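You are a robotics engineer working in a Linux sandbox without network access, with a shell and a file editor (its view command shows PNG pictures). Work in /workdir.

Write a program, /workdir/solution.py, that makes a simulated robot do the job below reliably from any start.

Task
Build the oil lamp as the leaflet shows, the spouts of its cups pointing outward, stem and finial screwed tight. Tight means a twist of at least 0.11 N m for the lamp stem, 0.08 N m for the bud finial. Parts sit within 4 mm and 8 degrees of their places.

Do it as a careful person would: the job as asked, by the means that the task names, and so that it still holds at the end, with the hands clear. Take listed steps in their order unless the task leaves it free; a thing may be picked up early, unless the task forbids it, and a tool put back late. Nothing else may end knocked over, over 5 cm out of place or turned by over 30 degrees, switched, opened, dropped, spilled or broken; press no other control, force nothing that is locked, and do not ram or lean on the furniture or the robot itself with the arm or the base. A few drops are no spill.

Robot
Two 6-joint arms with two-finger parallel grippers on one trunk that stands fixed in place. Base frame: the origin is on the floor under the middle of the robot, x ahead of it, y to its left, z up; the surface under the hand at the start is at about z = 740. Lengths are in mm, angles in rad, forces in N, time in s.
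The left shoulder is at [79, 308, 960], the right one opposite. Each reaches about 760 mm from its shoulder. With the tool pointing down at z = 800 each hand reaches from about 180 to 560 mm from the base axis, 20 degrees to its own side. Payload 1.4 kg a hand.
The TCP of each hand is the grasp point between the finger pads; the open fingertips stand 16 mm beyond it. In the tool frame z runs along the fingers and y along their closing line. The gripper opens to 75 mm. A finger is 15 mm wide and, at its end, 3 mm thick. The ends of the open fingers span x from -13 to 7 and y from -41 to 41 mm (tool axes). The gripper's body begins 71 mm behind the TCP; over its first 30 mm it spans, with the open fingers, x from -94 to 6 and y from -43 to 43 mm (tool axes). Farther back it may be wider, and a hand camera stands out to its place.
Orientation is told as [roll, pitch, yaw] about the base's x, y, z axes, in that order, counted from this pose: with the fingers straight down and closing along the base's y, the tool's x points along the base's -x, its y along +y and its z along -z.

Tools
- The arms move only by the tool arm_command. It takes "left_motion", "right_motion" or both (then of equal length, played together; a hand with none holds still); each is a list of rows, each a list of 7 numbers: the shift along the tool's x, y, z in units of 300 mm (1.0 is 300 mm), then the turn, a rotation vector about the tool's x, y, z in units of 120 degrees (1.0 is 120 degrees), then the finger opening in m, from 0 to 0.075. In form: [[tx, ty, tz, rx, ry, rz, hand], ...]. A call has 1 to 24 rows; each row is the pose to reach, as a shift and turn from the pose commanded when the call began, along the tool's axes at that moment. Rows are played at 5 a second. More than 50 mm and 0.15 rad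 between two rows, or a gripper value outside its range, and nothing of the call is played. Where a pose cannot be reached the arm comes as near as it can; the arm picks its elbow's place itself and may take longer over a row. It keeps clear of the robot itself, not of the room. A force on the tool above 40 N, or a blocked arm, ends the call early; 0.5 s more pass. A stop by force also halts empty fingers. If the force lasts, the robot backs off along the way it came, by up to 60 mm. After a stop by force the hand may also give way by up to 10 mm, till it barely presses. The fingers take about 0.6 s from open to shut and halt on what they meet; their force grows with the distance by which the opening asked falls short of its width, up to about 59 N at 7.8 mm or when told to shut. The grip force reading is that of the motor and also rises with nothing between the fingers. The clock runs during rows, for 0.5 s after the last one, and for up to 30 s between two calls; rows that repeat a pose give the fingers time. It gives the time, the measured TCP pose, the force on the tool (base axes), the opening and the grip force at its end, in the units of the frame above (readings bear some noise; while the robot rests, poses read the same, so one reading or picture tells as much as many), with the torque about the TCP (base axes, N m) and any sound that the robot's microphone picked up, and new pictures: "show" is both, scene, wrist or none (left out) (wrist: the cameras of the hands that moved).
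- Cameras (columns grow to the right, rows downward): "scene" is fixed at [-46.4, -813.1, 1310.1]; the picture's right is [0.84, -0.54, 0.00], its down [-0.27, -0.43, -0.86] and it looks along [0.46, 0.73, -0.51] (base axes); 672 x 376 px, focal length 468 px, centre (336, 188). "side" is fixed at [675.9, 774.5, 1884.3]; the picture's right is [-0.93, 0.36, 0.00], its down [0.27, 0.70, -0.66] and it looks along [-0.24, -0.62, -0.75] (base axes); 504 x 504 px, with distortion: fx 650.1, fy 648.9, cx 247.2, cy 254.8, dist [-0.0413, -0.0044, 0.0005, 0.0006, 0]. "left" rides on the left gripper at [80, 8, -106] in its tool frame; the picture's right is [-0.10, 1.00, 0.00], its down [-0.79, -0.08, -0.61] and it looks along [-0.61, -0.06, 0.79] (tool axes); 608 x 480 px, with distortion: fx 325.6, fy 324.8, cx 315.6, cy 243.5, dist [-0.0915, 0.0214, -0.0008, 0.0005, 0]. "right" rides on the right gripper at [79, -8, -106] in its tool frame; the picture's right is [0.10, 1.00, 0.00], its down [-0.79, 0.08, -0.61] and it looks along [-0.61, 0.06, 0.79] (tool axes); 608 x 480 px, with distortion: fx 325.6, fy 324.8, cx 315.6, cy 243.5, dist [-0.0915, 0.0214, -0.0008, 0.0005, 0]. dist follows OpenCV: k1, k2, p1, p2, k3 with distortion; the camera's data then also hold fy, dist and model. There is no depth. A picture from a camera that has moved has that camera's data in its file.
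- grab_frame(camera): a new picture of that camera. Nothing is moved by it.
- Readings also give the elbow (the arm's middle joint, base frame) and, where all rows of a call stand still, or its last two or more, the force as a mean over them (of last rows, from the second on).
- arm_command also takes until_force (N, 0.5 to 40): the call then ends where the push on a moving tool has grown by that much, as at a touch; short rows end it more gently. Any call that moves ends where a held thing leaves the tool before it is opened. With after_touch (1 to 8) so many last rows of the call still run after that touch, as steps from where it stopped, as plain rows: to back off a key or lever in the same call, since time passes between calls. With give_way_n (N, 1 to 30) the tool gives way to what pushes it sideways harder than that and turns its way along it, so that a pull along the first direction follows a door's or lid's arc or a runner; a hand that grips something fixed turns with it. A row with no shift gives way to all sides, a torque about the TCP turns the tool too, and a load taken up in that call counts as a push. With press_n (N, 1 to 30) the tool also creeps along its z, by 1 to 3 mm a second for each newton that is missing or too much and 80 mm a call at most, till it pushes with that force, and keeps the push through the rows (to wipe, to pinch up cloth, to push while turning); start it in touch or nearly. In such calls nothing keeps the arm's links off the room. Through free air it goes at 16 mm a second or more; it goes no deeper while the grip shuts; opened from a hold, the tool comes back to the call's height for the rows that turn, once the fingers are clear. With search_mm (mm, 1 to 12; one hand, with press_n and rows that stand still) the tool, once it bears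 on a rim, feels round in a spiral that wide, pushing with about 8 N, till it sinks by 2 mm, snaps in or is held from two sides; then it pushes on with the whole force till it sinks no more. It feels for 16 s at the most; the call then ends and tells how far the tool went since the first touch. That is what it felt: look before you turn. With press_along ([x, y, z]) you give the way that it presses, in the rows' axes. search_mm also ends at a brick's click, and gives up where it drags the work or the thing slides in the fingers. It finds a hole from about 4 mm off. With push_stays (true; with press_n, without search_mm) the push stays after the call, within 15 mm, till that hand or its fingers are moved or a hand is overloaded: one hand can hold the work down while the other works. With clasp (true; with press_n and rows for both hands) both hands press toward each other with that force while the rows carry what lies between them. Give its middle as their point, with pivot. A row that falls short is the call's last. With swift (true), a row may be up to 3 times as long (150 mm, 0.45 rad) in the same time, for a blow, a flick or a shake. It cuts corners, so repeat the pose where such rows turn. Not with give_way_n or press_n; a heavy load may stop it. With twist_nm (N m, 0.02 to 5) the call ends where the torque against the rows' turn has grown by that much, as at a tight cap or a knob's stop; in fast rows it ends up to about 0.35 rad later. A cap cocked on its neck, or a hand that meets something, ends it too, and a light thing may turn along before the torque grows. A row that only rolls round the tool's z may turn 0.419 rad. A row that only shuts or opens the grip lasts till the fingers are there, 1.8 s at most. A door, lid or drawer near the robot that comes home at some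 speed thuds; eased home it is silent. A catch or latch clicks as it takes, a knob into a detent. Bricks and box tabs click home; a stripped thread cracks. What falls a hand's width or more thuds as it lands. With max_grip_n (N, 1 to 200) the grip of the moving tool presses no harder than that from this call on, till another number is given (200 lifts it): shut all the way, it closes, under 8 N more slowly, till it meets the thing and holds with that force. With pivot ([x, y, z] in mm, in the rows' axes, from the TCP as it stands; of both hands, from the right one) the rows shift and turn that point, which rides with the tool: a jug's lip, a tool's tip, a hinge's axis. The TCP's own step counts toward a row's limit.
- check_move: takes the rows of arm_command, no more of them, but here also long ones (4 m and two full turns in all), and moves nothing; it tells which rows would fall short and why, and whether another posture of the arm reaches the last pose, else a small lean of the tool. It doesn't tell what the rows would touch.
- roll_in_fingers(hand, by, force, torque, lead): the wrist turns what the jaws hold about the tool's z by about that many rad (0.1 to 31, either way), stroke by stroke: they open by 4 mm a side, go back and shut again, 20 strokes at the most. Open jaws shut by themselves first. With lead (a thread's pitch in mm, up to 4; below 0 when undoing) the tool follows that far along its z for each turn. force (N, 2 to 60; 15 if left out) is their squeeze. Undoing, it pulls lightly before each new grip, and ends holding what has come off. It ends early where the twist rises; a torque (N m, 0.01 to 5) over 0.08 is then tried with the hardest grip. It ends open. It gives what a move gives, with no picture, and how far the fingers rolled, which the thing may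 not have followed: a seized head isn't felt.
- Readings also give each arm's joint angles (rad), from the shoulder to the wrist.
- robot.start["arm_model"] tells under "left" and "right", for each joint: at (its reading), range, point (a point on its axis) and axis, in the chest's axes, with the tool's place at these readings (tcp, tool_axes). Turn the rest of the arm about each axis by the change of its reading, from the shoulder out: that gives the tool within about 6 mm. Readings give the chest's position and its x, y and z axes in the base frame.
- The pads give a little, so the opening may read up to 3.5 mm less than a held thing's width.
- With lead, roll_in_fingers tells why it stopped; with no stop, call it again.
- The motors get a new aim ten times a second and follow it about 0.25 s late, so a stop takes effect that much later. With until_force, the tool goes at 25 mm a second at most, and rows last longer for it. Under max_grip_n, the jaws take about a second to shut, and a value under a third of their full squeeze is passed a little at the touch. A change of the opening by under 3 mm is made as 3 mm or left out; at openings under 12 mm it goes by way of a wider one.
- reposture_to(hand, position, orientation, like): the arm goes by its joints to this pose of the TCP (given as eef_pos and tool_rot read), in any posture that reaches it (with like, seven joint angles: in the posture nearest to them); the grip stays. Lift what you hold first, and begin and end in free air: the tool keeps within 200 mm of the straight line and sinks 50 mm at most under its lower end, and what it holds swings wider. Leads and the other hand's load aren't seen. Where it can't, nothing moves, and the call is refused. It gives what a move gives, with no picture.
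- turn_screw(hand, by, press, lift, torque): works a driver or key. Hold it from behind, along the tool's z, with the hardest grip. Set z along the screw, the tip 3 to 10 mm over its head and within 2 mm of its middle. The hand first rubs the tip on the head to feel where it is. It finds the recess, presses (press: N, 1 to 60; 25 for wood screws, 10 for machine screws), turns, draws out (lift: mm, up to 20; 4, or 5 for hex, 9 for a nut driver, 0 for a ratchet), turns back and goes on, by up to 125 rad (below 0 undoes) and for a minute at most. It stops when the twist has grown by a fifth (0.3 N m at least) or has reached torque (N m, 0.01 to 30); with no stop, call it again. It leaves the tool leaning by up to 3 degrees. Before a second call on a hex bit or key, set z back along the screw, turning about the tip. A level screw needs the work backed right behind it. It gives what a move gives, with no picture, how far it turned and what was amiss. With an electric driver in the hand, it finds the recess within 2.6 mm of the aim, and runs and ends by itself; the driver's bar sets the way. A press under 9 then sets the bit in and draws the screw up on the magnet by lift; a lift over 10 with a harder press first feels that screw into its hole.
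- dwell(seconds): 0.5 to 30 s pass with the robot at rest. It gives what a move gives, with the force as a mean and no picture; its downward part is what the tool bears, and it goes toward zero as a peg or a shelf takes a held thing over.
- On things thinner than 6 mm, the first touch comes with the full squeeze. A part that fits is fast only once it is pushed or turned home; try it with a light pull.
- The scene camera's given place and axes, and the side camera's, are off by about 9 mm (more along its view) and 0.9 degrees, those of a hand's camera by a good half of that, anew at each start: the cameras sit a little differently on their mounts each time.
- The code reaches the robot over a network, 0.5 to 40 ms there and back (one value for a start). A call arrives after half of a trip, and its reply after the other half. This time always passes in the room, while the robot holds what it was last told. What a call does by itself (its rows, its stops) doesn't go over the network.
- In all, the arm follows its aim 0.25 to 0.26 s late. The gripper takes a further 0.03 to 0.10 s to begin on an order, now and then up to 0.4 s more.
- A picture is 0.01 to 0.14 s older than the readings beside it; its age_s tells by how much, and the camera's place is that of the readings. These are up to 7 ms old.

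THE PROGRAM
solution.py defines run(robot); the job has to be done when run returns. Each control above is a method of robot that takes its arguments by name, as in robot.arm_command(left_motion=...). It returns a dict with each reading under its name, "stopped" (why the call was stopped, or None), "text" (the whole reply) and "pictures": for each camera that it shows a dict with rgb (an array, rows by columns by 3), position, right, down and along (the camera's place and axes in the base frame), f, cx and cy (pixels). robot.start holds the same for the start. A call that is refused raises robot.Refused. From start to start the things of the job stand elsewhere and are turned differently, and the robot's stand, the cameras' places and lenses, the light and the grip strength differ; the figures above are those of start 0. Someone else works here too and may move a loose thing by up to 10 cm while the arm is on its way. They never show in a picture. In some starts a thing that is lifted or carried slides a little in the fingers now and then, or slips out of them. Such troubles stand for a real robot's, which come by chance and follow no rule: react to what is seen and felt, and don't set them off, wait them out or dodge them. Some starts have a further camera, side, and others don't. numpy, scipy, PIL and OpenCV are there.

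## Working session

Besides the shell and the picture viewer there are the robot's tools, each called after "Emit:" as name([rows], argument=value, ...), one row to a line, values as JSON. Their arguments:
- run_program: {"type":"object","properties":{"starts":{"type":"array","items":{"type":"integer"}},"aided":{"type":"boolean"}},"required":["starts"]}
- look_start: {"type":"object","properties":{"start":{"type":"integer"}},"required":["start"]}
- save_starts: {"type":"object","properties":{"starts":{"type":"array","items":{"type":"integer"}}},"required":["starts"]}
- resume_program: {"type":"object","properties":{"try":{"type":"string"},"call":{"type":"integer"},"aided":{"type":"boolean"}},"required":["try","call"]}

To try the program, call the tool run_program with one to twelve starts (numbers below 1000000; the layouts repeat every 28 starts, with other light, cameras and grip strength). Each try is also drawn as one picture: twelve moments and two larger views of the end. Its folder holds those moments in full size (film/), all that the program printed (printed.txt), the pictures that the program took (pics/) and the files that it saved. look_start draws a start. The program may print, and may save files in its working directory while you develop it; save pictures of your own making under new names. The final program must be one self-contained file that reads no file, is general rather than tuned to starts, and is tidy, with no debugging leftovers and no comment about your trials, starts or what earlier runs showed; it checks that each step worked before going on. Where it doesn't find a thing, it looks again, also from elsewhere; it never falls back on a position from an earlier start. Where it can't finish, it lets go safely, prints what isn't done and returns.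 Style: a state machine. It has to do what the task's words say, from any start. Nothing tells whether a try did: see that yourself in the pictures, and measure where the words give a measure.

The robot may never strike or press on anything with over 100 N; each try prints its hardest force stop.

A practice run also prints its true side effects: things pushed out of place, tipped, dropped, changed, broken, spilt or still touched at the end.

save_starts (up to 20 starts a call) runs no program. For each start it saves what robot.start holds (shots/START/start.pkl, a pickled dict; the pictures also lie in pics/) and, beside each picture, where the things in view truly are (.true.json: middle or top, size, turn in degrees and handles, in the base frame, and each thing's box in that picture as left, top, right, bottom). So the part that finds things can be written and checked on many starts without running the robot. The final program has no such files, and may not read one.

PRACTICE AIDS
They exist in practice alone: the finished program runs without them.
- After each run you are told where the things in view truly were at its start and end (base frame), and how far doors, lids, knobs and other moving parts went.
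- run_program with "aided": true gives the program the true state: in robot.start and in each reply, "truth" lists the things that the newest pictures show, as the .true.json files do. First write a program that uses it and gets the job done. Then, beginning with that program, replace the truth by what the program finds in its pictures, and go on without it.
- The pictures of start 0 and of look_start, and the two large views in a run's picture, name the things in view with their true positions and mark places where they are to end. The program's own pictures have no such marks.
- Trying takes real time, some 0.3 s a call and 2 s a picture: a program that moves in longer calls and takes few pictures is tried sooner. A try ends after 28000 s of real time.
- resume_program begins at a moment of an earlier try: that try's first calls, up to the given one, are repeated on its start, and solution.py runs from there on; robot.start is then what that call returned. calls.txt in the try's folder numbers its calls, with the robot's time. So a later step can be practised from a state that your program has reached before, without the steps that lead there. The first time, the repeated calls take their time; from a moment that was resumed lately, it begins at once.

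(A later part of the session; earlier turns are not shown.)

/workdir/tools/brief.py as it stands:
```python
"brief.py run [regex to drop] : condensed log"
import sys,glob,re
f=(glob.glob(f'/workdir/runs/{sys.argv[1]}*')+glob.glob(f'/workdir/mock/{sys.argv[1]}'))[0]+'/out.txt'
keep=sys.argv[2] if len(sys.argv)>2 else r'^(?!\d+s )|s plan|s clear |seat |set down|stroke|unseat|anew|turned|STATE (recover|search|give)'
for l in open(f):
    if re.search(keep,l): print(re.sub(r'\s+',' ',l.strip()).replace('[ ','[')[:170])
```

```bash
cd /workdir && cat src/55_looking.py
```

```text
# ---------------------------------------------------------------------------------------------
# Finding things
# ---------------------------------------------------------------------------------------------

SEEN, PLAIN = 0.4, 0.55
CLOSE = 310.0
DIRECTIONS = spin(ROLLS[::2])


def upright_freedom(pose, middle, shifts, turns):
    """Likely small steps of a body along and round the base's axes."""
    return freedom(shifts, turns, shift(middle) @ frame(pose[:3, :3].T))


def turn_merits(view, shape, poses, others):
    """How well each of several turns of a nearly round shape agrees with the picture."""
    contours = [Contour(view, shape, pose, others) for pose in poses]
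    return np.array([(agreement(*contour.edges(4), 0, 1.3) - 0.3).sum() if len(contour) else 0 for contour in contours])


def find_board(views, lamp):
    """Pose of the board, from the felt that the views show; the lamp's place refines it where the two agree."""
    foot = standing(lamp)[:3, 3]
    felt = np.concatenate([view.ground_of(blob, BOARD) for view in views for blob in blobs(view.materials.felt, 3000)])
    felt = thinned(felt[norm(felt - foot) < 520], 4)
    angles = heading(foot) + np.arange(-45, 45, 0.25) * DEG
    angle = angles[np.diff(np.percentile(toward(angles) @ felt[::5].T, [0.5, 99.5], axis=1), axis=0).argmin()]
    askew = wrap(lamp[2] - angle, SLOTS[1])
    axes = spin(angle + askew * (abs(askew) < 3 * DEG))
    low, high = np.percentile(apply(inv(axes), felt)[:, :2], [0.3, 99.7], axis=0)
    free = np.maximum(BOARD_HALF - (high - low) / 2, 0) + 10
    middle = np.clip(apply(inv(axes), foot)[:2] - [10, 0], (low + high) / 2 - free, (low + high) / 2 + free)
    return axes @ shift(*middle, BOARD)


def find_leaflet(views, board):
    """The leaflet as (shape, pose): a sheet that leans back from the line where its paper meets the table."""
    paper = []
    for view in views:
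        for blob in blobs(view.materials.white, 500):
            points = apply(inv(board), view.ground_of(blob, TABLE))
            points = thinned(points[(abs(points[:, :2] - [290, 0]) < [170, 450]).all(1)], 8)
            paper += [points] * (len(points) > 60)
    if not paper:
        return None
    paper, turns, fronts = np.concatenate(paper), spin(np.arange(-30, 31) * DEG), np.arange(130, 400, 2)
    depths = turns[:, :3, 0] @ paper.T
    counts = np.array([np.searchsorted(np.sort(row), fronts + [[-24], [0], [24]]) for row in depths])
    best, at = np.unravel_index(np.diff(counts, 2, axis=1).argmax(), (len(turns), len(fronts)))
    along = (paper @ turns[best, :3, 1])[abs(depths[best] - fronts[at] - 12) <= 12]
    low, high = np.percentile(along, [1, 99])
    half = max(high - low, 2 * LEAFLET_WIDTH - (high - low) - 30) / 2 + 8
    edge = np.linspace([0, -half, 0], [0, half, 0], 12)
    sheet = loft([np.r_[edge[::-1], edge + 2 * X] + z * Z for z in np.linspace(0, 360, 10)])
    return (Shape([sheet], brass=False),
            board @ turns[best] @ shift(fronts[at] - 4, (low + high) / 2, TABLE - BOARD) @ turn(LEAFLET_LEAN * Y))


class Looking:
    """Both hands at the bench. One works at a time, while the other waits at its side."""

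    def __init__(self, robot):
        self.hands = [Hand(robot, "left"), Hand(robot, "right")]
        self.hands[0].partner, self.hands[1].partner = self.hands[::-1]
        self.bench = Bench()
        self.away = set()
        self.views, self.sightings, self.fingers, self.places = [], [], [], []

    def travel(self, hand, tool, hold=1):
        for other in self.hands:
            if other is not hand:
                self.park(other)
        self.away.discard(hand)
        for _ in range(2):
            hand.sync()
            hand.follow(*route(hand, tool, self.bench.obstacles()), hold=hold)
            hand.synced &= norm((hand.tool - tool)[:3, 3]) < 11
            if hand.synced:
                break
            note("again", None, [], step_of(inv(tool) @ hand.tool))  #DEV
        self.check_grip(hand)

    def park(self, hand):
        if hand not in self.away:
            side = np.sign(hand.shoulder[1])
            hand.sync()
            pose = shift(hand.shoulder + [130, 215 * side, 1000]) @ spin(side * 55 * DEG) @ DOWN
            hand.follow(*route(hand, pose, self.bench.obstacles()), hold=0)
            self.away.add(hand)

    def check_grip(self, hand):
        if hand.part and hand.reading("opening") < 0.5 * hand.width:
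            raise Interrupted(f"the {hand.part.kind.name} has slipped out of the fingers")

    def look_from(self, hand, tool):
        """A view from this tool pose, or from as near to it as the arm gets."""
        hand.asked = 0 if hand.part else OPEN
        with contextlib.suppress(OutOfReach):
            self.travel(hand, tool)
        view = hand.look()
        view.blockers += [(hand.part.kind.shape, view.tool @ hand.held)] if hand.part else []
        return view

    def outlooks(self, hand, targets, ranges, yaws, pitches, lowest=875):
        """Tool poses in free air from which the camera sees one of the targets."""
        targets = np.reshape(targets, (-1, 1, 1, 1, 3))
        azimuth = heading(targets - hand.shoulder)
        turns = turn(-toward(azimuth + np.pi / 2) * np.reshape(pitches, (-1, 1)) * DEG) @ spin(
            azimuth + np.reshape(yaws, (-1, 1)) * DEG) @ DOWN
        camera = turns @ hand.mount()
        ray = unit(camera[..., :3, 2] - 0.3 * camera[..., :3, 1])
        tools = (shift(targets - camera[..., :3, 3] - ray * np.reshape(ranges, (-1, 1, 1, 1))) @ turns).reshape(-1, 4, 4)
        tools = tools[(tools[:, 2, 3] > lowest) & (hand.strain(tools) < 1.5) & (hand.joints_for(tools)[1] > 0.17)]
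        return tools[self.bench.obstacles().clearance(tools, (hand_balls(hand) if hand.part else gripper_balls(OPEN))[::2], 40) > 35]

    # The lamp, which also serves to calibrate the arms

    def spot_lamp(self, view):
        """Best match of the lamp anywhere in a view."""
        body, materials = self.bench.lamp_body(), view.materials
        points = np.concatenate([apply(pose, shape.skin) for shape, pose in body])
        uneven = any(len(self.bench.fitted_of(kind)) % 5 for kind in (ARMS, CUPS))
        turns = np.arange(0, 360 if uneven else 72, 9 if self.bench.fitted else 24) * DEG
        best = Fit(None, 0, None, 0)
        for blob in blobs(grown(grown(materials.metal, -4), 4), 1500)[:4]:
            if materials.felt[grown(blob, 7) & ~grown(blob, 4)].mean() > 0.35:
                middle = view.ground_of(blob, BOARD + 30).mean(0)
                poses = standing(np.c_[np.tile(middle[:2], (len(turns), 1)), turns])
                evidence = np.where(blob, 1, -0.7 * ~(materials.metal | materials.hidden)).astype(np.float32)
                for _ in range(2):
                    poses, merits = overlay(view, points, 4, poses, evidence, blob)
                for pose in poses[np.argsort(-merits)[:3]]:
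                    nearer = np.r_[0.05 * apply(inv(pose), view.pose[:3, 3]), 0, 0, 0]
                    modes = np.c_[freedom(4, [0.06, 0.06, 0.15], shift(0, 0, 40)), nearer]
                    found = fit(view, body, pose, modes, searches=3)
                    if found.count > 120 and found.score > best.score:
                        best = found
        return best

    def see_lamp(self, view, doubt=2.0, turns=(0,)):
        """Corrects the lamp's pose, where it is about doubt mm off and has turned by about one of these degrees."""
        lamp, hand = self.bench.lamp, view.hand
        others = [(hand.part.kind.shape, view.tool @ hand.held)] if hand.part else []
        modes = freedom([doubt, doubt, 1], [0.004, 0.004, 0.012 * doubt], shift(0, 0, 70))
        fits = [fit(view, self.bench.lamp_body(), standing(place_of(lamp.pose) + angle * DEG * Z), modes, others,
                    1 + (doubt > 2)) for angle in turns]
        found = fits[np.argmax([each.score - abs(angle) / 3000 for each, angle in zip(fits, turns)])]
        self.lamp_score = found.score  #DEV
        if doubt > 3 or found.score < SEEN: note("lamp", view, [(shape, found.pose @ M) for shape, M in self.bench.lamp_body()], found.score, found.count, step_of(inv(lamp.pose) @ found.pose))  #DEV
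        if found.score < SEEN and doubt < 4:
            return self.see_lamp(view, 5, turns)
        unmoved = norm(apply(found.pose, 70 * Z) - apply(lamp.pose, 70 * Z)) < 2.5
        if found.score < SEEN - 0.1 - 0.07 * unmoved:
            raise Interrupted("the lamp is not where it was")
        lamp.pose = found.pose

    def see_fingers(self, view):
        """Measures the camera's seat by the fingers, which stand still in its pictures."""
        hand = view.hand
        if not hand.part and sum(who is hand for who, _, _ in self.fingers) < 3:
            (shape, tool), view.blockers = view.blockers[0], []
            found = fit(view, shape, tool, freedom([5, 5, 7], 0.6 * DEG, hand.mount()), searches=2)
            note("fingers", None, [], hand.name, found.score, step_of(inv(hand.given_mount) @ inv(found.pose) @ view.pose))  #DEV
            if found.score > 0.55:
                self.fingers.append((hand, inv(view.pose) @ found.pose, whitening(found.information, freedom(0.3, 0.2 * DEG))))
                self.places = calibrate(self.hands, self.sightings, self.fingers, self.places)
            hand.locate(view)

    def overlook(self, hand, target, ranges=(330, 380, 430)):
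        """A view of a place from well above it, if the hand has one."""
        tools = self.outlooks(hand, target, ranges, (-60, -30, 0, 30, 60), (0, 12, 24, 36), 930)
        return self.look_from(hand, tools[np.argmin(hand.strain(tools) + lean_of(tools @ DOWN))]) if len(tools) else None

    def find_lamp(self, hand=None):
        """Looks from ever wider round the front of the robot till the lamp shows; gives the hand that saw it."""
        spots = [(450, -60), (450, 60), (400, -330), (400, 330), (600, -200), (600, 200), (250, -560), (250, 560)]
        for x, y in ([self.bench.lamp.pose[:2, 3]] if self.bench.lamp else []) + spots:
            view = self.overlook(hand or self.hands[int(y < 0)], (x, y, BOARD))
            if not view:
                continue
            self.see_fingers(view)
            self.views.append(view)
            found = self.spot_lamp(view)
            note("lamp?", view, [(shape, found.pose @ M) for shape, M in self.bench.lamp_body() if found.pose is not None], found.score, found.count)  #DEV
            if found.score > 0.45:
                self.bench.lamp = Part(BASES, standing(place_of(found.pose)))
                return view.hand
        raise Interrupted("the lamp's base is nowhere to be seen")

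    def sight_base(self, hand, view, sure):
        """Adds a view of the base to the calibration."""
        lamp = self.bench.lamp
        found = fit(view, BASE, lamp.pose, freedom(3.5, 0.015, shift(0, 0, 50)), searches=2)
        if not sure or found.score < 0.45:
            found = max(found, self.spot_lamp(view), key=lambda each: each.score)
        note("base", view, [(BASE, found.pose)], hand.name, found.score, found.count, step_of(inv(lamp.pose) @ found.pose))  #DEV
        if found.score > 0.45 and found.count > 120:
            twist = heading((inv(lamp.pose) @ found.pose)[:3, 0])
            unturn = spin(wrap(twist, SLOTS[1]) - twist)
            pose, axes = found.pose @ unturn, np.kron(np.eye(2), unturn[:3, :3])
            aside, above = norm((pose - lamp.pose)[:2, 3]), abs(pose[2, 3] - BOARD)
            if aside > (15 + 2 * above if sure else 30 + 0.12 * norm((pose - view.pose)[:3, 3])):
                self.places.append(place_of(pose))
            white = whitening(axes.T @ found.information @ axes, freedom(0.5, 0.15 * DEG, inv(pose) @ view.tool))
            self.sightings.append((hand, len(self.places) - 1, view.joints, inv(view.pose) @ pose, white))
            self.places = calibrate(self.hands, self.sightings, self.fingers, self.places)
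            lamp.pose = standing(self.places[-1])

    def calibrate_hand(self, hand, count):
        """Looks at the base in postures that differ as much as they can."""
        tried = [sighting[2] for sighting in self.sightings if sighting[0] is hand]
        for _ in range(count + 4):
            seen = sum(sighting[0] is hand for sighting in self.sightings)
            if seen >= count:
                break
            tools = self.outlooks(hand, apply(self.bench.lamp.pose, 45 * Z), (200, 240, 290, 350, 430, 520),
                                  np.arange(-100, 101, 20), (-12, 0, 12, 24, 36), 905)
            if not len(tools):
                break
            joints = hand.joints_for(tools)[0]
            novelty = norm((joints[:, None] - (tried or [hand.joints + 9])) * [1.5, 1, 1, 1, 1, 0.5]).min(1)
            distance = norm((tools @ hand.mount())[:, :3, 3] - self.bench.lamp.middle)
            merit = np.minimum(novelty, 1.2) - distance / 330 - 0.1 * norm(joints - hand.joints) - 0.2 * hand.strain(tools)
            view = self.look_from(hand, tools[merit.argmax()])
            tried.append(view.joints)
            self.see_fingers(view)
            self.sight_base(hand, view, seen >= 3)
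            self.views.append(view)
        hand.calibrated = seen >= 4
        note("errors", None, [], hand.name, hand.errors[:6].tolist() and (hand.errors[:6] / DEG).round(2).tolist(), hand.errors[6:12], (hand.errors[12:16] / DEG), hand.errors[16:], self.places[-1] / [1, 1, DEG])  #DEV

    # The board and the loose parts

    def map_furniture(self):
        """Places the board and the leaflet; the arms that stand in the rack tell the board's place best."""
        views = [view for view in self.views if view.hand.calibrated]
        for view in views:
            view.hand.locate(view)
        board = find_board(views, self.places[0])
        offsets = [(inv(board @ seat) @ arm.pose)[:3, 3] for seat in RACK_SEATS for arm in self.loose_of(ARMS)]
        racked = [offset[:2] for offset in offsets if norm(offset) < 20]
        self.bench.board = board @ shift(*np.median(racked, 0), 0) if len(racked) > 2 else board
        self.bench.leaflet = find_leaflet(views, self.bench.board)
        note("board", None, [], step_of(self.bench.board), self.bench.leaflet and step_of(self.bench.leaflet[1]))  #DEV

    def missing(self, kind):
        known = self.bench.fitted + self.bench.loose + [hand.part for hand in self.hands if hand.part]
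        return kind.count - sum(part.kind is kind for part in known)

    def judge(self, view, kind, guess, others, doubt=3.0, tilt=0.03):
        """Fits a part; its merit tells how well its edges and its metal show, and that it is not sunk in anything."""
        modes = upright_freedom(guess, kind.shape.centre, [doubt, doubt, 3], [tilt, tilt, max(tilt, 0.12)])
        found = fit(view, kind.shape, guess, modes, others, 2)
        if kind is CUPS and found.score > SEEN - 0.1:
            turns = found.pose @ spin(ROLLS)
            found = fit(view, CUP, turns[turn_merits(view, CUP, turns, others).argmax()], modes / 3, others, 0)
        points = apply(found.pose, kind.shape.skin)
        shown = view.sample(~view.materials.hidden, points).mean()
        metal = view.sample(view.materials.metal, points).mean() / max(shown, 0.7)
        above = np.interp(points[:, 2].min(), [TABLE - 22, TABLE - 10], [0, 1])
        outside = kind is ARMS or self.bench.in_rack(points).mean() < 0.1
        return Part(kind, found.pose, found.score * min(metal / 0.7, 1) * above * outside * (found.count > 25))

    def retilt(self, view, part, others):
        """Where a part matches badly, tries whether it leans some other way at the same place."""
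        kind = part.kind
        if part.merit > PLAIN:
            return part
        leans = LEANS[lean_of(LEANS) < (70 if kind is CUPS else 30) * DEG] if len(kind.falls) else part.pose[None]
        fits = [fit(view, kind.shape, guess, upright_freedom(guess, kind.shape.centre, 4, 0.15), others, 2)
                for guess in shift(part.middle - apply(leans, kind.shape.centre)) @ leans]
        fits.sort(key=lambda each: -each.score)
        other = max((self.judge(view, kind, each.pose, others, 2) for each in fits[:4]), key=lambda each: each.merit)
        note("retilt", view, [(kind.shape, other.pose)], kind.name, part.merit, other.merit, other.middle, lean_of(other.pose) / DEG, heading(other.pose[:3, 2]) / DEG)  #DEV
        return other if other.merit > part.merit + 0.05 else part

    def recognise(self, view, blob, unknown, others, any_way):
        """The part that explains a blob best; any_way also tries turns in which it could not rest on its own."""
        materials, guesses = view.materials, []
        blob = binary_fill_holes(blob) & (blob | ~materials.felt)
        evidence = np.where(blob, 1, np.where(materials.felt, -1, -0.5) * ~unknown).astype(np.float32)
        spot = np.median(view.ground_of(blob, BOARD + 12, 1), 0)
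        spot[2] = self.bench.floor(spot)
        for kind in LEAFLET_ORDER:
            if self.bench.free_seats(kind):
                turns = (spin(ROLLS[::1 + (kind is CUPS)])[:, None] @ np.r_[kind.rests, kind.falls]).reshape(-1, 4, 4)
                if any_way and self.missing(kind) > 0:
                    turns = np.r_[turns, frame(Rotation.random(1200 if kind is ARMS else 250, 1).as_matrix())]
                elif not any_way:
                    turns = turns[lean_of(turns) < 130 * DEG]
                if kind.round:
                    turns = turns[np.unique(np.round(8 * turns[:, :3, 2]), axis=0, return_index=True)[1]]
                poses, merits = overlay(view, kind.shape.fine_skin, 2, kind.resting(turns, spot), evidence, blob)
                merits *= np.where(lean_of(poses) > 130 * DEG, 0.9, 1)
                guesses += [(merits[k], kind, poses[k]) for k in np.argsort(-merits)[:12 if any_way else 3]]
        guesses.sort(key=lambda guess: -guess[0])
        best, most = None, -np.inf
        for cover, kind, pose in guesses[:20 if any_way else 7]:
            if cover > 0.6 * guesses[0][0] and norm(apply(pose, kind.shape.centre) - spot) < 90:
                level = (self.bench.floor(apply(pose, kind.shape.skin)) == spot[2]).all()
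                for tilt in (0.03,) if level and not any_way else (0.03, 0.2):
                    part = self.judge(view, kind, pose, others, tilt=tilt)
                    mask = view.silhouette([(kind.shape, part.pose)])
                    merit = part.merit + 0.5 * (evidence * mask).sum() / blob.sum() - 0.1 * tilt
                    points = apply(part.pose, kind.shape.skin)
                    afloat = abs((points[:, 2] - self.bench.floor(points)).min())
                    merit -= 0.12 * (lean_of(part.pose) > 130 * DEG) + 0.012 * max(afloat - 3, 0)
                    if merit > most:
                        best, most = part, merit
        return best and self.retilt(view, best, others)

    def enlist(self, part):
        self.bench.loose.append(part)
        self.forget_extra(part.kind)

    def loose_of(self, kind):
        return [part for part in self.bench.loose if part.kind is kind]

    def forget_extra(self, kind):
        """Of too many known parts of a kind, drops the least sure loose one."""
        if self.missing(kind) < 0 and self.loose_of(kind):
            self.bench.loose.remove(min(self.loose_of(kind), key=lambda part: part.merit))

    def scan(self, view, any_way=False):
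        """Brings the loose parts up to date with a view; gives the masks of what it hides and of unexplained metal."""
        bench, materials, eye = self.bench, view.materials, view.pose[:3, 3]
        hidden = materials.hidden | grown(view.silhouette(bench.lamp_shapes() + bench.furniture()), 4)
        for part in list(bench.loose):
            points = apply(part.pose, part.kind.shape.skin)
            shown = view.sample(~hidden, points).mean()
            if shown > 0.5 and view.sample(grown(materials.metal, 3) & ~hidden, points).mean() < 0.35 * shown:
                note("gone", view, [(part.kind.shape, part.pose)], part.kind.name, part.middle)  #DEV
                bench.loose.remove(part)
        for seat in bench.board @ RACK_SEATS if self.missing(ARMS) > 0 else []:
            middle = apply(seat, ARM.centre)
            if norm(middle - eye) < CLOSE + 40 and all(norm(part.middle - middle) > 18 for part in bench.loose):
                part = self.judge(view, ARMS, seat, bench.shapes(), 4)
                for offset in ((-5, -7, 0), (-5, 7, 0), (5, 0, 0)) if part.merit < SEEN and bench.site is not None else ():
                    other = self.judge(view, ARMS, seat @ shift(offset) @ LEANING_ON_RACK, bench.shapes(), 5, 0.12)
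                    part = max(part, other, key=lambda each: each.merit)
                note("rack", view, [(ARM, part.pose)], part.merit, step_of(inv(seat) @ part.pose))  #DEV
                if part.merit > SEEN:
                    self.enlist(part)
        rest = grown(grown(materials.metal & ~hidden, -1), 1)
        for blob in blobs(rest, 60):
            for _ in range(3):
                known = grown(view.silhouette([(part.kind.shape, part.pose) for part in bench.loose]), 4)
                rest &= ~known
                piece = (blobs(blob & rest, 60) or [None])[0]
                if piece is None:
                    break
                spot = view.ground_of(piece, BOARD + 12, 1).mean(0)
                area = piece.sum() * (apply(inv(view.pose), spot)[2] / view.focal[0]) ** 2
                beside = any(norm(part.middle - spot) < part.kind.shape.radius + 4 for part in bench.loose)
                if area < (260 if beside else 110) or not self.in_region(spot):
                    rest &= ~piece
                    continue
                cut = np.pad(materials.hidden[2:-2, 2:-2], 2, constant_values=True)[grown(piece, 3) & ~piece].mean()
                if norm(spot - eye) > CLOSE or cut > 0.15:
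                    break
                part = self.recognise(view, piece, hidden | known, bench.shapes(), any_way)
                if part: note("part", view, [(part.kind.shape, part.pose)], part.kind.name, part.merit, part.middle, lean_of(part.pose) / DEG, heading(part.pose[:3, 0]) / DEG, area)  #DEV
                if not part or part.merit < SEEN:
                    break
                self.enlist(part)
        return hidden, rest

    def in_region(self, points):
        local = apply(inv(self.bench.board), points)
        return (abs(local[..., :2] - [50, 0]) < [240, 480]).all(-1)

    def explore(self, near=None, looks=24):
        """Looks over the bench, first round a given place, till all parts are known."""
        cells = apply(self.bench.board, np.mgrid[-175:286:15, -470:471:15, 12:13].reshape(3, -1).T)
        doubts = np.ones(len(cells)) if near is None else 0.05 + 20 * np.exp(-(norm((cells - near)[:, :2]) / 90) ** 2)
        tries, metal = np.zeros(len(cells)), np.zeros(len(cells), bool)
        targets = apply(self.bench.board, np.mgrid[-130:231:90, -420:421:105, 12:13].reshape(3, -1).T)
        choices = [(hand, tool) for hand in self.hands if hand.calibrated
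                   for tool in self.outlooks(hand, targets, (215, 260, 330), (-70, -25, 25, 70), (-8, 8, 24))]
        sides = np.array([self.hands.index(hand) for hand, _ in choices])
        cameras = np.array([tool @ hand.mount() for hand, tool in choices])
        seen = apply(inv(cameras).astype(np.float32), cells.astype(np.float32))
        depths, distances = np.maximum(seen[..., 2], 1), norm(seen)
        across, down = abs(seen[..., 0]) / depths, seen[..., 1] / depths
        shows = (depths > 1) & (down > -0.66) & (across < 0.8) & ((down < -0.25) | (down < 0.2) & (across < 0.2))
        lamp = cKDTree(np.concatenate([apply(pose, shape.skin) for shape, pose in self.bench.lamp_shapes()])[::3])
        behind = np.flatnonzero(norm((cells - self.bench.lamp.middle)[:, :2]) < 190)
        for share in (0.15, 0.25, 0.35):
            between = cells[behind] + share * (cameras[:, None, :3, 3] - cells[behind])
            shows[:, behind] &= lamp.query(between, distance_upper_bound=16)[0] > 16
        for _ in range(looks):
            if not any(self.missing(kind) > 0 for kind in LEAFLET_ORDER):
                break
            sharp = np.clip((CLOSE - 15 - distances) / 50, 0, 1.5)
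            gains = (shows * np.where(metal, sharp, 0.4 * (distances < 450) + 0.4 * sharp)) @ doubts
            gains *= np.where([hand in self.away for hand in self.hands], 0.4, 1)[sides]
            best = gains.argmax()
            if gains[best] < 0.3:
                break
            view = self.look_from(*choices[best])
            if self.bench.site is None:
                self.views.append(view)
                self.map_furniture()
            hidden, rest = self.scan(view, (tries[shows[best] & metal] >= 2).any())
            shown = view.sample(~hidden, cells) & (distances[best] < 450)
            found = view.sample(grown(rest, 5), cells)
            tries += shows[best]
            metal = found | metal & ~shown
            doubts = np.where(found, 40 * 0.4 ** tries, np.where(shown, 0, np.where(shows[best], 0.3, 1) * doubts))
            shows[best] = False
            note("explored", view, self.bench.shapes(), choices[best][0].name, gains[best], doubts.sum(), metal.sum(), [self.missing(kind) for kind in LEAFLET_ORDER])  #DEV
```

Emit:
run_program(starts=[278,271,253,255,260,264,268,275])

```text
start 278: the program ran to its end; ended at 1694 s after 972 calls; force stops 0; side effects: none; picture: runs/055_start278/film.png
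truly, at the start (base frame, mm): lamp arm middle [554.0, 334.0, 780.0], turned 0.0 degrees; oil cup middle [704.0, -191.0, 756.0], turned -89.0 degrees; lamp arm middle [554.0, 292.0, 780.0], turned 0.0 degrees; oil cup middle [374.0, 42.0, 762.0], turned 145.0 degrees; lamp arm middle [554.0, 250.0, 780.0], turned 0.0 degrees; oil cup middle [635.0, -97.0, 762.0], turned 17.0 degrees; lamp arm middle [554.0, 208.0, 780.0], turned 0.0 degrees; oil cup middle [416.0, -389.0, 753.0], turned 22.0 degrees; lamp arm middle [554.0, 166.0, 780.0], turned 0.0 degrees; oil cup middle [686.0, -355.0, 758.0], turned -149.0 degrees; locking collar middle [468.0, 181.0, 757.0], turned 87.0 degrees; top dish middle [509.0, -155.0, 761.0], turned 34.0 degrees; lamp stem middle [379.0, 172.0, 760.0], turned 54.0 degrees; bud finial middle [497.0, -253.0, 760.0], turned 168.0 degrees; red pill case middle [430.0, 625.0, 749.0], turned 90.0 degrees; brown mailer right inner wall middle [480.0, 703.0, 741.0], turned to 0.0 degrees (shut 90.0, open 0.0)
truly, at the end (base frame, mm): lamp arm middle [451.0, 103.0, 821.0], turned 68.0 degrees; oil cup middle [452.0, -46.0, 844.0], turned -77.0 degrees; lamp arm middle [378.0, 17.0, 821.0], turned -148.0 degrees; oil cup middle [525.0, 41.0, 844.0], turned -4.0 degrees; lamp arm middle [383.0, 86.0, 821.0], turned 140.0 degrees; oil cup middle [346.0, -3.0, 844.0], turned -147.0 degrees; lamp arm middle [443.0, -9.0, 821.0], turned -76.0 degrees; oil cup middle [354.0, 110.0, 844.0], turned 140.0 degrees; lamp arm middle [488.0, 44.0, 821.0], turned -4.0 degrees; oil cup middle [465.0, 138.0, 844.0], turned 68.0 degrees; locking collar middle [428.0, 48.0, 844.0], turned -144.0 degrees; top dish middle [428.0, 49.0, 920.0], turned 112.0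 degrees; lamp stem middle [429.0, 48.0, 897.0], turned -165.0 degrees; bud finial middle [429.0, 48.0, 954.0], turned 105.0 degrees
truly, parts that move: brown mailer right inner wall turns from 90 (shut) to 0 (open) degrees: 0 at the start, 0 to 0 on the way, 0 at the end; brown mailer right front ear turns from 90 (shut) to 0 (open) degrees: -0 at the start, -0 to -0 on the way, -0 at the end

start 271: the program ran to its end; ended at 1434 s after 950 calls; force stops 1, the hardest at 40 N; side effects: none; picture: runs/055_start271/film.png
truly, at the start (base frame, mm): lamp arm middle [699.0, -156.0, 780.0], turned -45.0 degrees; oil cup middle [171.0, -662.0, 754.0], turned -59.0 degrees; lamp arm middle [669.0, -185.0, 780.0], turned -45.0 degrees; oil cup middle [487.0, -475.0, 762.0], turned -136.0 degrees; lamp arm middle [639.0, -215.0, 780.0], turned -45.0 degrees; oil cup middle [94.0, -529.0, 762.0], turned -154.0 degrees; lamp arm middle [610.0, -245.0, 780.0], turned -45.0 degrees; oil cup middle [223.0, -408.0, 762.0], turned -139.0 degrees; lamp arm middle [580.0, -275.0, 780.0], turned -45.0 degrees; oil cup middle [277.0, -309.0, 762.0], turned -53.0 degrees; locking collar middle [571.0, -65.0, 757.0], turned 12.0 degrees; top dish middle [287.0, -618.0, 761.0], turned -145.0 degrees; lamp stem middle [555.0, -499.0, 754.0], turned -15.0 degrees; bud finial middle [232.0, -692.0, 758.0], turned -121.0 degrees; oil lamp base middle [442.0, -371.0, 805.0], turned -135.0 degrees; red felt board middle [435.0, -364.0, 762.0], turned -135.0 degrees
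truly, at the end (base frame, mm): lamp arm middle [425.0, -312.0, 821.0], turned 99.0 degrees; oil cup middle [501.0, -439.0, 844.0], turned -45.0 degrees; lamp arm middle [486.0, -344.0, 821.0], turned 27.0 degrees; oil cup middle [388.0, -456.0, 844.0], turned -118.0 degrees; lamp arm middle [375.0, -361.0, 821.0], turned 171.0 degrees; oil cup middle [419.0, -275.0, 844.0], turned 99.0 degrees; lamp arm middle [475.0, -413.0, 821.0], turned -45.0 degrees; oil cup middle [338.0, -354.0, 844.0], turned 170.0 degrees; lamp arm middle [406.0, -423.0, 821.0], turned -117.0 degrees; oil cup middle [520.0, -327.0, 844.0], turned 26.0 degrees; locking collar middle [433.0, -371.0, 844.0], turned -39.0 degrees; top dish middle [433.0, -370.0, 920.0], turned -71.0 degrees; lamp stem middle [433.0, -371.0, 897.0], turned 113.0 degrees; bud finial middle [433.0, -371.0, 954.0], turned -45.0 degrees; oil lamp base middle [433.0, -371.0, 805.0], turned 153.0 degrees; red felt board middle [435.0, -364.0, 762.0], turned -135.0 degrees

start 253: the program ran to its end; ended at 1243 s after 776 calls; force stops 0; side effects: none; picture: runs/055_start253/film.png
truly, at the start (base frame, mm): lamp arm middle [504.0, 384.0, 780.0], turned 0.0 degrees; oil cup middle [590.0, -65.0, 762.0], turned 84.0 degrees; lamp arm middle [504.0, 342.0, 780.0], turned 0.0 degrees; oil cup middle [435.0, -62.0, 762.0], turned -88.0 degrees; lamp arm middle [504.0, 300.0, 780.0], turned 0.0 degrees; oil cup middle [449.0, -242.0, 762.0], turned -124.0 degrees; lamp arm middle [504.0, 258.0, 780.0], turned 0.0 degrees; oil cup middle [379.0, -140.0, 762.0], turned 116.0 degrees; lamp arm middle [504.0, 216.0, 780.0], turned 0.0 degrees; oil cup middle [387.0, -345.0, 753.0], turned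 -177.0 degrees; locking collar middle [589.0, 149.0, 757.0], turned -25.0 degrees; top dish middle [607.0, -264.0, 761.0], turned 177.0 degrees; lamp stem middle [706.0, 324.0, 752.0], turned 33.0 degrees; bud finial middle [364.0, 85.0, 760.0], turned 111.0 degrees; oil lamp base middle [475.0, 50.0, 805.0], turned -90.0 degrees; red felt board middle [465.0, 50.0, 762.0], turned -90.0 degrees
truly, at the end (base frame, mm): lamp arm middle [388.0, 119.0, 821.0], turned 66.0 degrees; oil cup middle [460.0, 55.0, 844.0], turned -6.0 degrees; lamp arm middle [376.0, 8.0, 821.0], turned -78.0 degrees; oil cup middle [383.0, -29.0, 844.0], turned -80.0 degrees; lamp arm middle [313.0, 36.0, 821.0], turned -150.0 degrees; oil cup middle [404.0, 154.0, 844.0], turned 65.0 degrees; lamp arm middle [423.0, 59.0, 821.0], turned -6.0 degrees; oil cup middle [280.0, 18.0, 844.0], turned -151.0 degrees; lamp arm middle [320.0, 105.0, 821.0], turned 138.0 degrees; oil cup middle [292.0, 130.0, 844.0], turned 138.0 degrees; locking collar middle [365.0, 66.0, 844.0], turned 52.0 degrees; top dish middle [363.0, 65.0, 920.0], turned -170.0 degrees; lamp stem middle [364.0, 65.0, 897.0], turned -6.0 degrees; bud finial middle [364.0, 65.0, 954.0], turned 46.0 degrees; brass paperweight middle [470.0, 675.0, 748.0], turned 100.0 degrees; brown mailer right front ear middle [346.0, 825.0, 741.0], turned to -0.0 degrees (shut 90.0, open 0.0)
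truly, parts that move: brown mailer right front ear turns from 90 (shut) to 0 (open) degrees: -0 at the start, -0 to -0 on the way, -0 at the end

start 255: the program ran to its end; ended at 1438 s after 958 calls; force stops 0; side effects: none; picture: runs/055_start255/film.png
truly, at the start (base frame, mm): lamp arm middle [504.0, 384.0, 780.0], turned 0.0 degrees; oil cup middle [395.0, 185.0, 762.0], turned 12.0 degrees; lamp arm middle [504.0, 342.0, 780.0], turned 0.0 degrees; oil cup middle [375.0, -347.0, 753.0], turned -82.0 degrees; lamp arm middle [504.0, 300.0, 780.0], turned 0.0 degrees; oil cup middle [655.0, -85.0, 757.0], turned -94.0 degrees; lamp arm middle [504.0, 258.0, 780.0], turned 0.0 degrees; oil cup middle [602.0, 47.0, 762.0], turned -31.0 degrees; lamp arm middle [504.0, 216.0, 780.0], turned 0.0 degrees; oil cup middle [436.0, -147.0, 762.0], turned 164.0 degrees; locking collar middle [650.0, 152.0, 753.0], turned -104.0 degrees; top dish middle [484.0, -344.0, 755.0], turned -65.0 degrees; lamp stem middle [319.0, 27.0, 760.0], turned -14.0 degrees; bud finial middle [500.0, -166.0, 760.0], turned -139.0 degrees; oil lamp base middle [475.0, 50.0, 805.0], turned -90.0 degrees; red felt board middle [465.0, 50.0, 762.0], turned -90.0 degrees
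truly, at the end (base frame, mm): lamp arm middle [393.0, -9.0, 821.0], turned -82.0 degrees; oil cup middle [297.0, 7.0, 844.0], turned -154.0 degrees; lamp arm middle [343.0, 92.0, 821.0], turned 134.0 degrees; oil cup middle [398.0, -46.0, 844.0], turned -83.0 degrees; lamp arm middle [442.0, 39.0, 821.0], turned -10.0 degrees; oil cup middle [430.0, 135.0, 844.0], turned 62.0 degrees; lamp arm middle [412.0, 102.0, 821.0], turned 62.0 degrees; oil cup middle [480.0, 33.0, 844.0], turned -10.0 degrees; lamp arm middle [331.0, 23.0, 821.0], turned -154.0 degrees; oil cup middle [317.0, 119.0, 844.0], turned 135.0 degrees; locking collar middle [384.0, 49.0, 844.0], turned -157.0 degrees; top dish middle [384.0, 50.0, 920.0], turned 59.0 degrees; lamp stem middle [384.0, 49.0, 897.0], turned -64.0 degrees; bud finial middle [384.0, 49.0, 954.0], turned 129.0 degrees; red pill case middle [380.0, 675.0, 749.0], turned 90.0 degrees; brass paperweight middle [470.0, 675.0, 748.0], turned 100.0 degrees

start 260: the program ran to its end; ended at 1486 s after 950 calls; force stops 0; side effects: none; picture: runs/055_start260/film.png
truly, at the start (base frame, mm): lamp arm middle [454.0, 384.0, 780.0], turned 0.0 degrees; oil cup middle [316.0, 83.0, 762.0], turned -99.0 degrees; lamp arm middle [454.0, 342.0, 780.0], turned 0.0 degrees; oil cup middle [299.0, -69.0, 762.0], turned 44.0 degrees; lamp arm middle [454.0, 300.0, 780.0], turned 0.0 degrees; oil cup middle [541.0, -258.0, 762.0], turned 148.0 degrees; lamp arm middle [454.0, 258.0, 780.0], turned 0.0 degrees; oil cup middle [599.0, -154.0, 753.0], turned 67.0 degrees; lamp arm middle [454.0, 216.0, 780.0], turned 0.0 degrees; oil cup middle [273.0, 12.0, 762.0], turned -1.0 degrees; locking collar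 middle [537.0, 116.0, 757.0], turned 49.0 degrees; top dish middle [424.0, -137.0, 761.0], turned -73.0 degrees; lamp stem middle [303.0, 254.0, 760.0], turned 168.0 degrees; bud finial middle [536.0, -339.0, 751.0], turned 169.0 degrees; oil lamp base middle [425.0, 50.0, 805.0], turned -90.0 degrees; red felt board middle [415.0, 50.0, 762.0], turned -90.0 degrees
truly, at the end (base frame, mm): lamp arm middle [476.0, 103.0, 821.0], turned 41.0 degrees; oil cup middle [515.0, 15.0, 844.0], turned -31.0 degrees; lamp arm middle [483.0, 33.0, 821.0], turned -31.0 degrees; oil cup middle [410.0, -31.0, 844.0], turned -103.0 degrees; lamp arm middle [408.0, 118.0, 821.0], turned 113.0 degrees; oil cup middle [393.0, 153.0, 844.0], turned 113.0 degrees; lamp arm middle [419.0, 6.0, 821.0], turned -103.0 degrees; oil cup middle [335.0, 55.0, 844.0], turned -174.0 degrees; lamp arm middle [373.0, 58.0, 821.0], turned -175.0 degrees; oil cup middle [504.0, 128.0, 844.0], turned 41.0 degrees; locking collar middle [432.0, 63.0, 844.0], turned 135.0 degrees; top dish middle [431.0, 64.0, 920.0], turned -61.0 degrees; lamp stem middle [432.0, 63.0, 897.0], turned 161.0 degrees; bud finial middle [432.0, 63.0, 954.0], turned -59.0 degrees; brass paperweight middle [420.0, 675.0, 748.0], turned 100.0 degrees

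start 264: the program ran to its end; ended at 1493 s after 1082 calls; force stops 0; side effects: none; picture: runs/055_start264/film.png
truly, at the start (base frame, mm): lamp arm middle [454.0, 334.0, 780.0], turned 0.0 degrees; oil cup middle [518.0, -365.0, 762.0], turned -85.0 degrees; lamp arm middle [454.0, 292.0, 780.0], turned 0.0 degrees; oil cup middle [375.0, -386.0, 753.0], turned -116.0 degrees; lamp arm middle [454.0, 250.0, 780.0], turned 0.0 degrees; oil cup middle [570.0, -130.0, 762.0], turned -37.0 degrees; lamp arm middle [454.0, 208.0, 780.0], turned 0.0 degrees; oil cup middle [543.0, -52.0, 762.0], turned 18.0 degrees; lamp arm middle [454.0, 166.0, 780.0], turned 0.0 degrees; oil cup middle [331.0, -183.0, 762.0], turned 39.0 degrees; locking collar middle [313.0, 102.0, 757.0], turned 152.0 degrees; top dish middle [598.0, -278.0, 755.0], turned 4.0 degrees; lamp stem middle [588.0, 90.0, 756.0], turned -49.0 degrees; bud finial middle [307.0, 20.0, 760.0], turned -81.0 degrees; oil lamp base middle [425.0, 0.0, 805.0], turned -90.0 degrees; red pill case middle [330.0, 625.0, 749.0], turned 90.0 degrees
truly, at the end (base frame, mm): lamp arm middle [394.0, -45.0, 821.0], turned -110.0 degrees; oil cup middle [387.0, 103.0, 844.0], turned 106.0 degrees; lamp arm middle [355.0, 12.0, 821.0], turned 178.0 degrees; oil cup middle [495.0, 64.0, 844.0], turned 34.0 degrees; lamp arm middle [463.0, 43.0, 821.0], turned 34.0 degrees; oil cup middle [490.0, -50.0, 844.0], turned -39.0 degrees; lamp arm middle [461.0, -27.0, 821.0], turned -38.0 degrees; oil cup middle [381.0, -80.0, 844.0], turned -110.0 degrees; lamp arm middle [398.0, 67.0, 821.0], turned 106.0 degrees; oil cup middle [317.0, 14.0, 844.0], turned 178.0 degrees; locking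 collar middle [415.0, 11.0, 844.0], turned -157.0 degrees; top dish middle [414.0, 10.0, 920.0], turned 47.0 degrees; lamp stem middle [414.0, 10.0, 897.0], turned 170.0 degrees; bud finial middle [414.0, 10.0, 954.0], turned 51.0 degrees
truly, parts that move: brown mailer right inner wall turns from 90 (shut) to 0 (open) degrees: 0 at the start, 0 to 0 on the way, 0 at the end

start 268: the program ran to its end; ended at 1299 s after 833 calls; force stops 0; side effects: none; picture: runs/055_start268/film.png
truly, at the start (base frame, mm): lamp arm middle [504.0, 234.0, 780.0], turned 0.0 degrees; oil cup middle [479.0, -237.0, 762.0], turned 78.0 degrees; lamp arm middle [504.0, 192.0, 780.0], turned 0.0 degrees; oil cup middle [549.0, -344.0, 762.0], turned -35.0 degrees; lamp arm middle [504.0, 150.0, 780.0], turned 0.0 degrees; oil cup middle [416.0, -221.0, 762.0], turned 83.0 degrees; lamp arm middle [504.0, 108.0, 780.0], turned 0.0 degrees; oil cup middle [650.0, -376.0, 753.0], turned 89.0 degrees; lamp arm middle [504.0, 66.0, 780.0], turned 0.0 degrees; oil cup middle [341.0, -340.0, 762.0], turned 71.0 degrees; locking collar middle [331.0, -60.0, 757.0], turned -123.0 degrees; top dish middle [630.0, -246.0, 760.0], turned -102.0 degrees; lamp stem middle [357.0, -158.0, 760.0], turned 12.0 degrees; bud finial middle [609.0, -452.0, 760.0], turned -66.0 degrees; red pill case middle [380.0, 525.0, 749.0], turned 90.0 degrees; oil lamp base middle [475.0, -100.0, 805.0], turned -90.0 degrees
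truly, at the end (base frame, mm): lamp arm middle [385.0, 4.0, 821.0], turned 71.0 degrees; oil cup middle [395.0, -144.0, 844.0], turned -73.0 degrees; lamp arm middle [384.0, -108.0, 821.0], turned -73.0 degrees; oil cup middle [289.0, 6.0, 844.0], turned 144.0 degrees; lamp arm middle [319.0, -16.0, 821.0], turned 143.0 degrees; oil cup middle [463.0, -53.0, 844.0], turned -1.0 degrees; lamp arm middle [425.0, -52.0, 821.0], turned -1.0 degrees; oil cup middle [288.0, -108.0, 844.0], turned -145.0 degrees; lamp arm middle [318.0, -86.0, 821.0], turned -145.0 degrees; oil cup middle [397.0, 40.0, 844.0], turned 71.0 degrees; locking collar middle [366.0, -52.0, 844.0], turned 114.0 degrees; top dish middle [366.0, -52.0, 920.0], turned -4.0 degrees; lamp stem middle [366.0, -52.0, 897.0], turned 16.0 degrees; bud finial middle [366.0, -52.0, 954.0], turned 127.0 degrees; red pill case middle [380.0, 525.0, 749.0], turned 90.0 degrees; brown mailer right front ear middle [346.0, 675.0, 741.0], turned to -0.0 degrees (shut 90.0, open 0.0)
truly, parts that move: brown mailer right front ear turns from 90 (shut) to 0 (open) degrees: -0 at the start, -0 to -0 on the way, -0 at the end

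start 275: the program ran to its end; ended at 1563 s after 1056 calls; force stops 0; side effects: none; picture: runs/055_start275/film.png
truly, at the start (base frame, mm): lamp arm middle [504.0, 384.0, 780.0], turned 0.0 degrees; oil cup middle [645.0, -210.0, 753.0], turned -152.0 degrees; lamp arm middle [504.0, 342.0, 780.0], turned 0.0 degrees; oil cup middle [340.0, -97.0, 762.0], turned 58.0 degrees; lamp arm middle [504.0, 300.0, 780.0], turned 0.0 degrees; oil cup middle [326.0, -348.0, 753.0], turned -145.0 degrees; lamp arm middle [504.0, 258.0, 780.0], turned 0.0 degrees; oil cup middle [339.0, 3.0, 762.0], turned 104.0 degrees; lamp arm middle [504.0, 216.0, 780.0], turned 0.0 degrees; oil cup middle [457.0, -258.0, 762.0], turned -82.0 degrees; locking collar middle [392.0, 270.0, 757.0], turned 92.0 degrees; top dish middle [465.0, -86.0, 761.0], turned -114.0 degrees; lamp stem middle [420.0, 200.0, 761.0], turned -116.0 degrees; bud finial middle [375.0, 78.0, 760.0], turned 103.0 degrees; oil lamp base middle [475.0, 50.0, 805.0], turned -90.0 degrees; red felt board middle [465.0, 50.0, 762.0], turned -90.0 degrees
truly, at the end (base frame, mm): lamp arm middle [326.0, 72.0, 821.0], turned 156.0 degrees; oil cup middle [428.0, -35.0, 844.0], turned -60.0 degrees; lamp arm middle [340.0, 4.0, 821.0], turned -132.0 degrees; oil cup middle [474.0, 68.0, 844.0], turned 11.0 degrees; lamp arm middle [409.0, -3.0, 821.0], turned -60.0 degrees; oil cup middle [315.0, -23.0, 844.0], turned -132.0 degrees; lamp arm middle [386.0, 107.0, 821.0], turned 84.0 degrees; oil cup middle [390.0, 145.0, 844.0], turned 84.0 degrees; lamp arm middle [437.0, 60.0, 821.0], turned 12.0 degrees; oil cup middle [291.0, 88.0, 844.0], turned 155.0 degrees; locking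 collar middle [380.0, 48.0, 844.0], turned -165.0 degrees; top dish middle [380.0, 49.0, 920.0], turned -113.0 degrees; lamp stem middle [380.0, 48.0, 897.0], turned -100.0 degrees; bud finial middle [380.0, 48.0, 954.0], turned -175.0 degrees; red pill case middle [380.0, 675.0, 749.0], turned 90.0 degrees; brass paperweight middle [470.0, 675.0, 748.0], turned 100.0 degrees
```

```bash
cd /workdir && python tools/brief.py 055 '^(?!\d+s )' | cut -c1-220 | head -60
```

```text
pick: the finial is not where it was
mount: stopped in row 7 (left hand): the held thing left the tool; the commanded pose is now the measured one
the arm has fallen
pick: the arm is not where it was
pick: stopped in row 6 (right hand): the held thing left the tool; the commanded pose is now the measured one
the cup has fallen
The lamp is built.
REAL 1207.2092669010162 RSS 282
```

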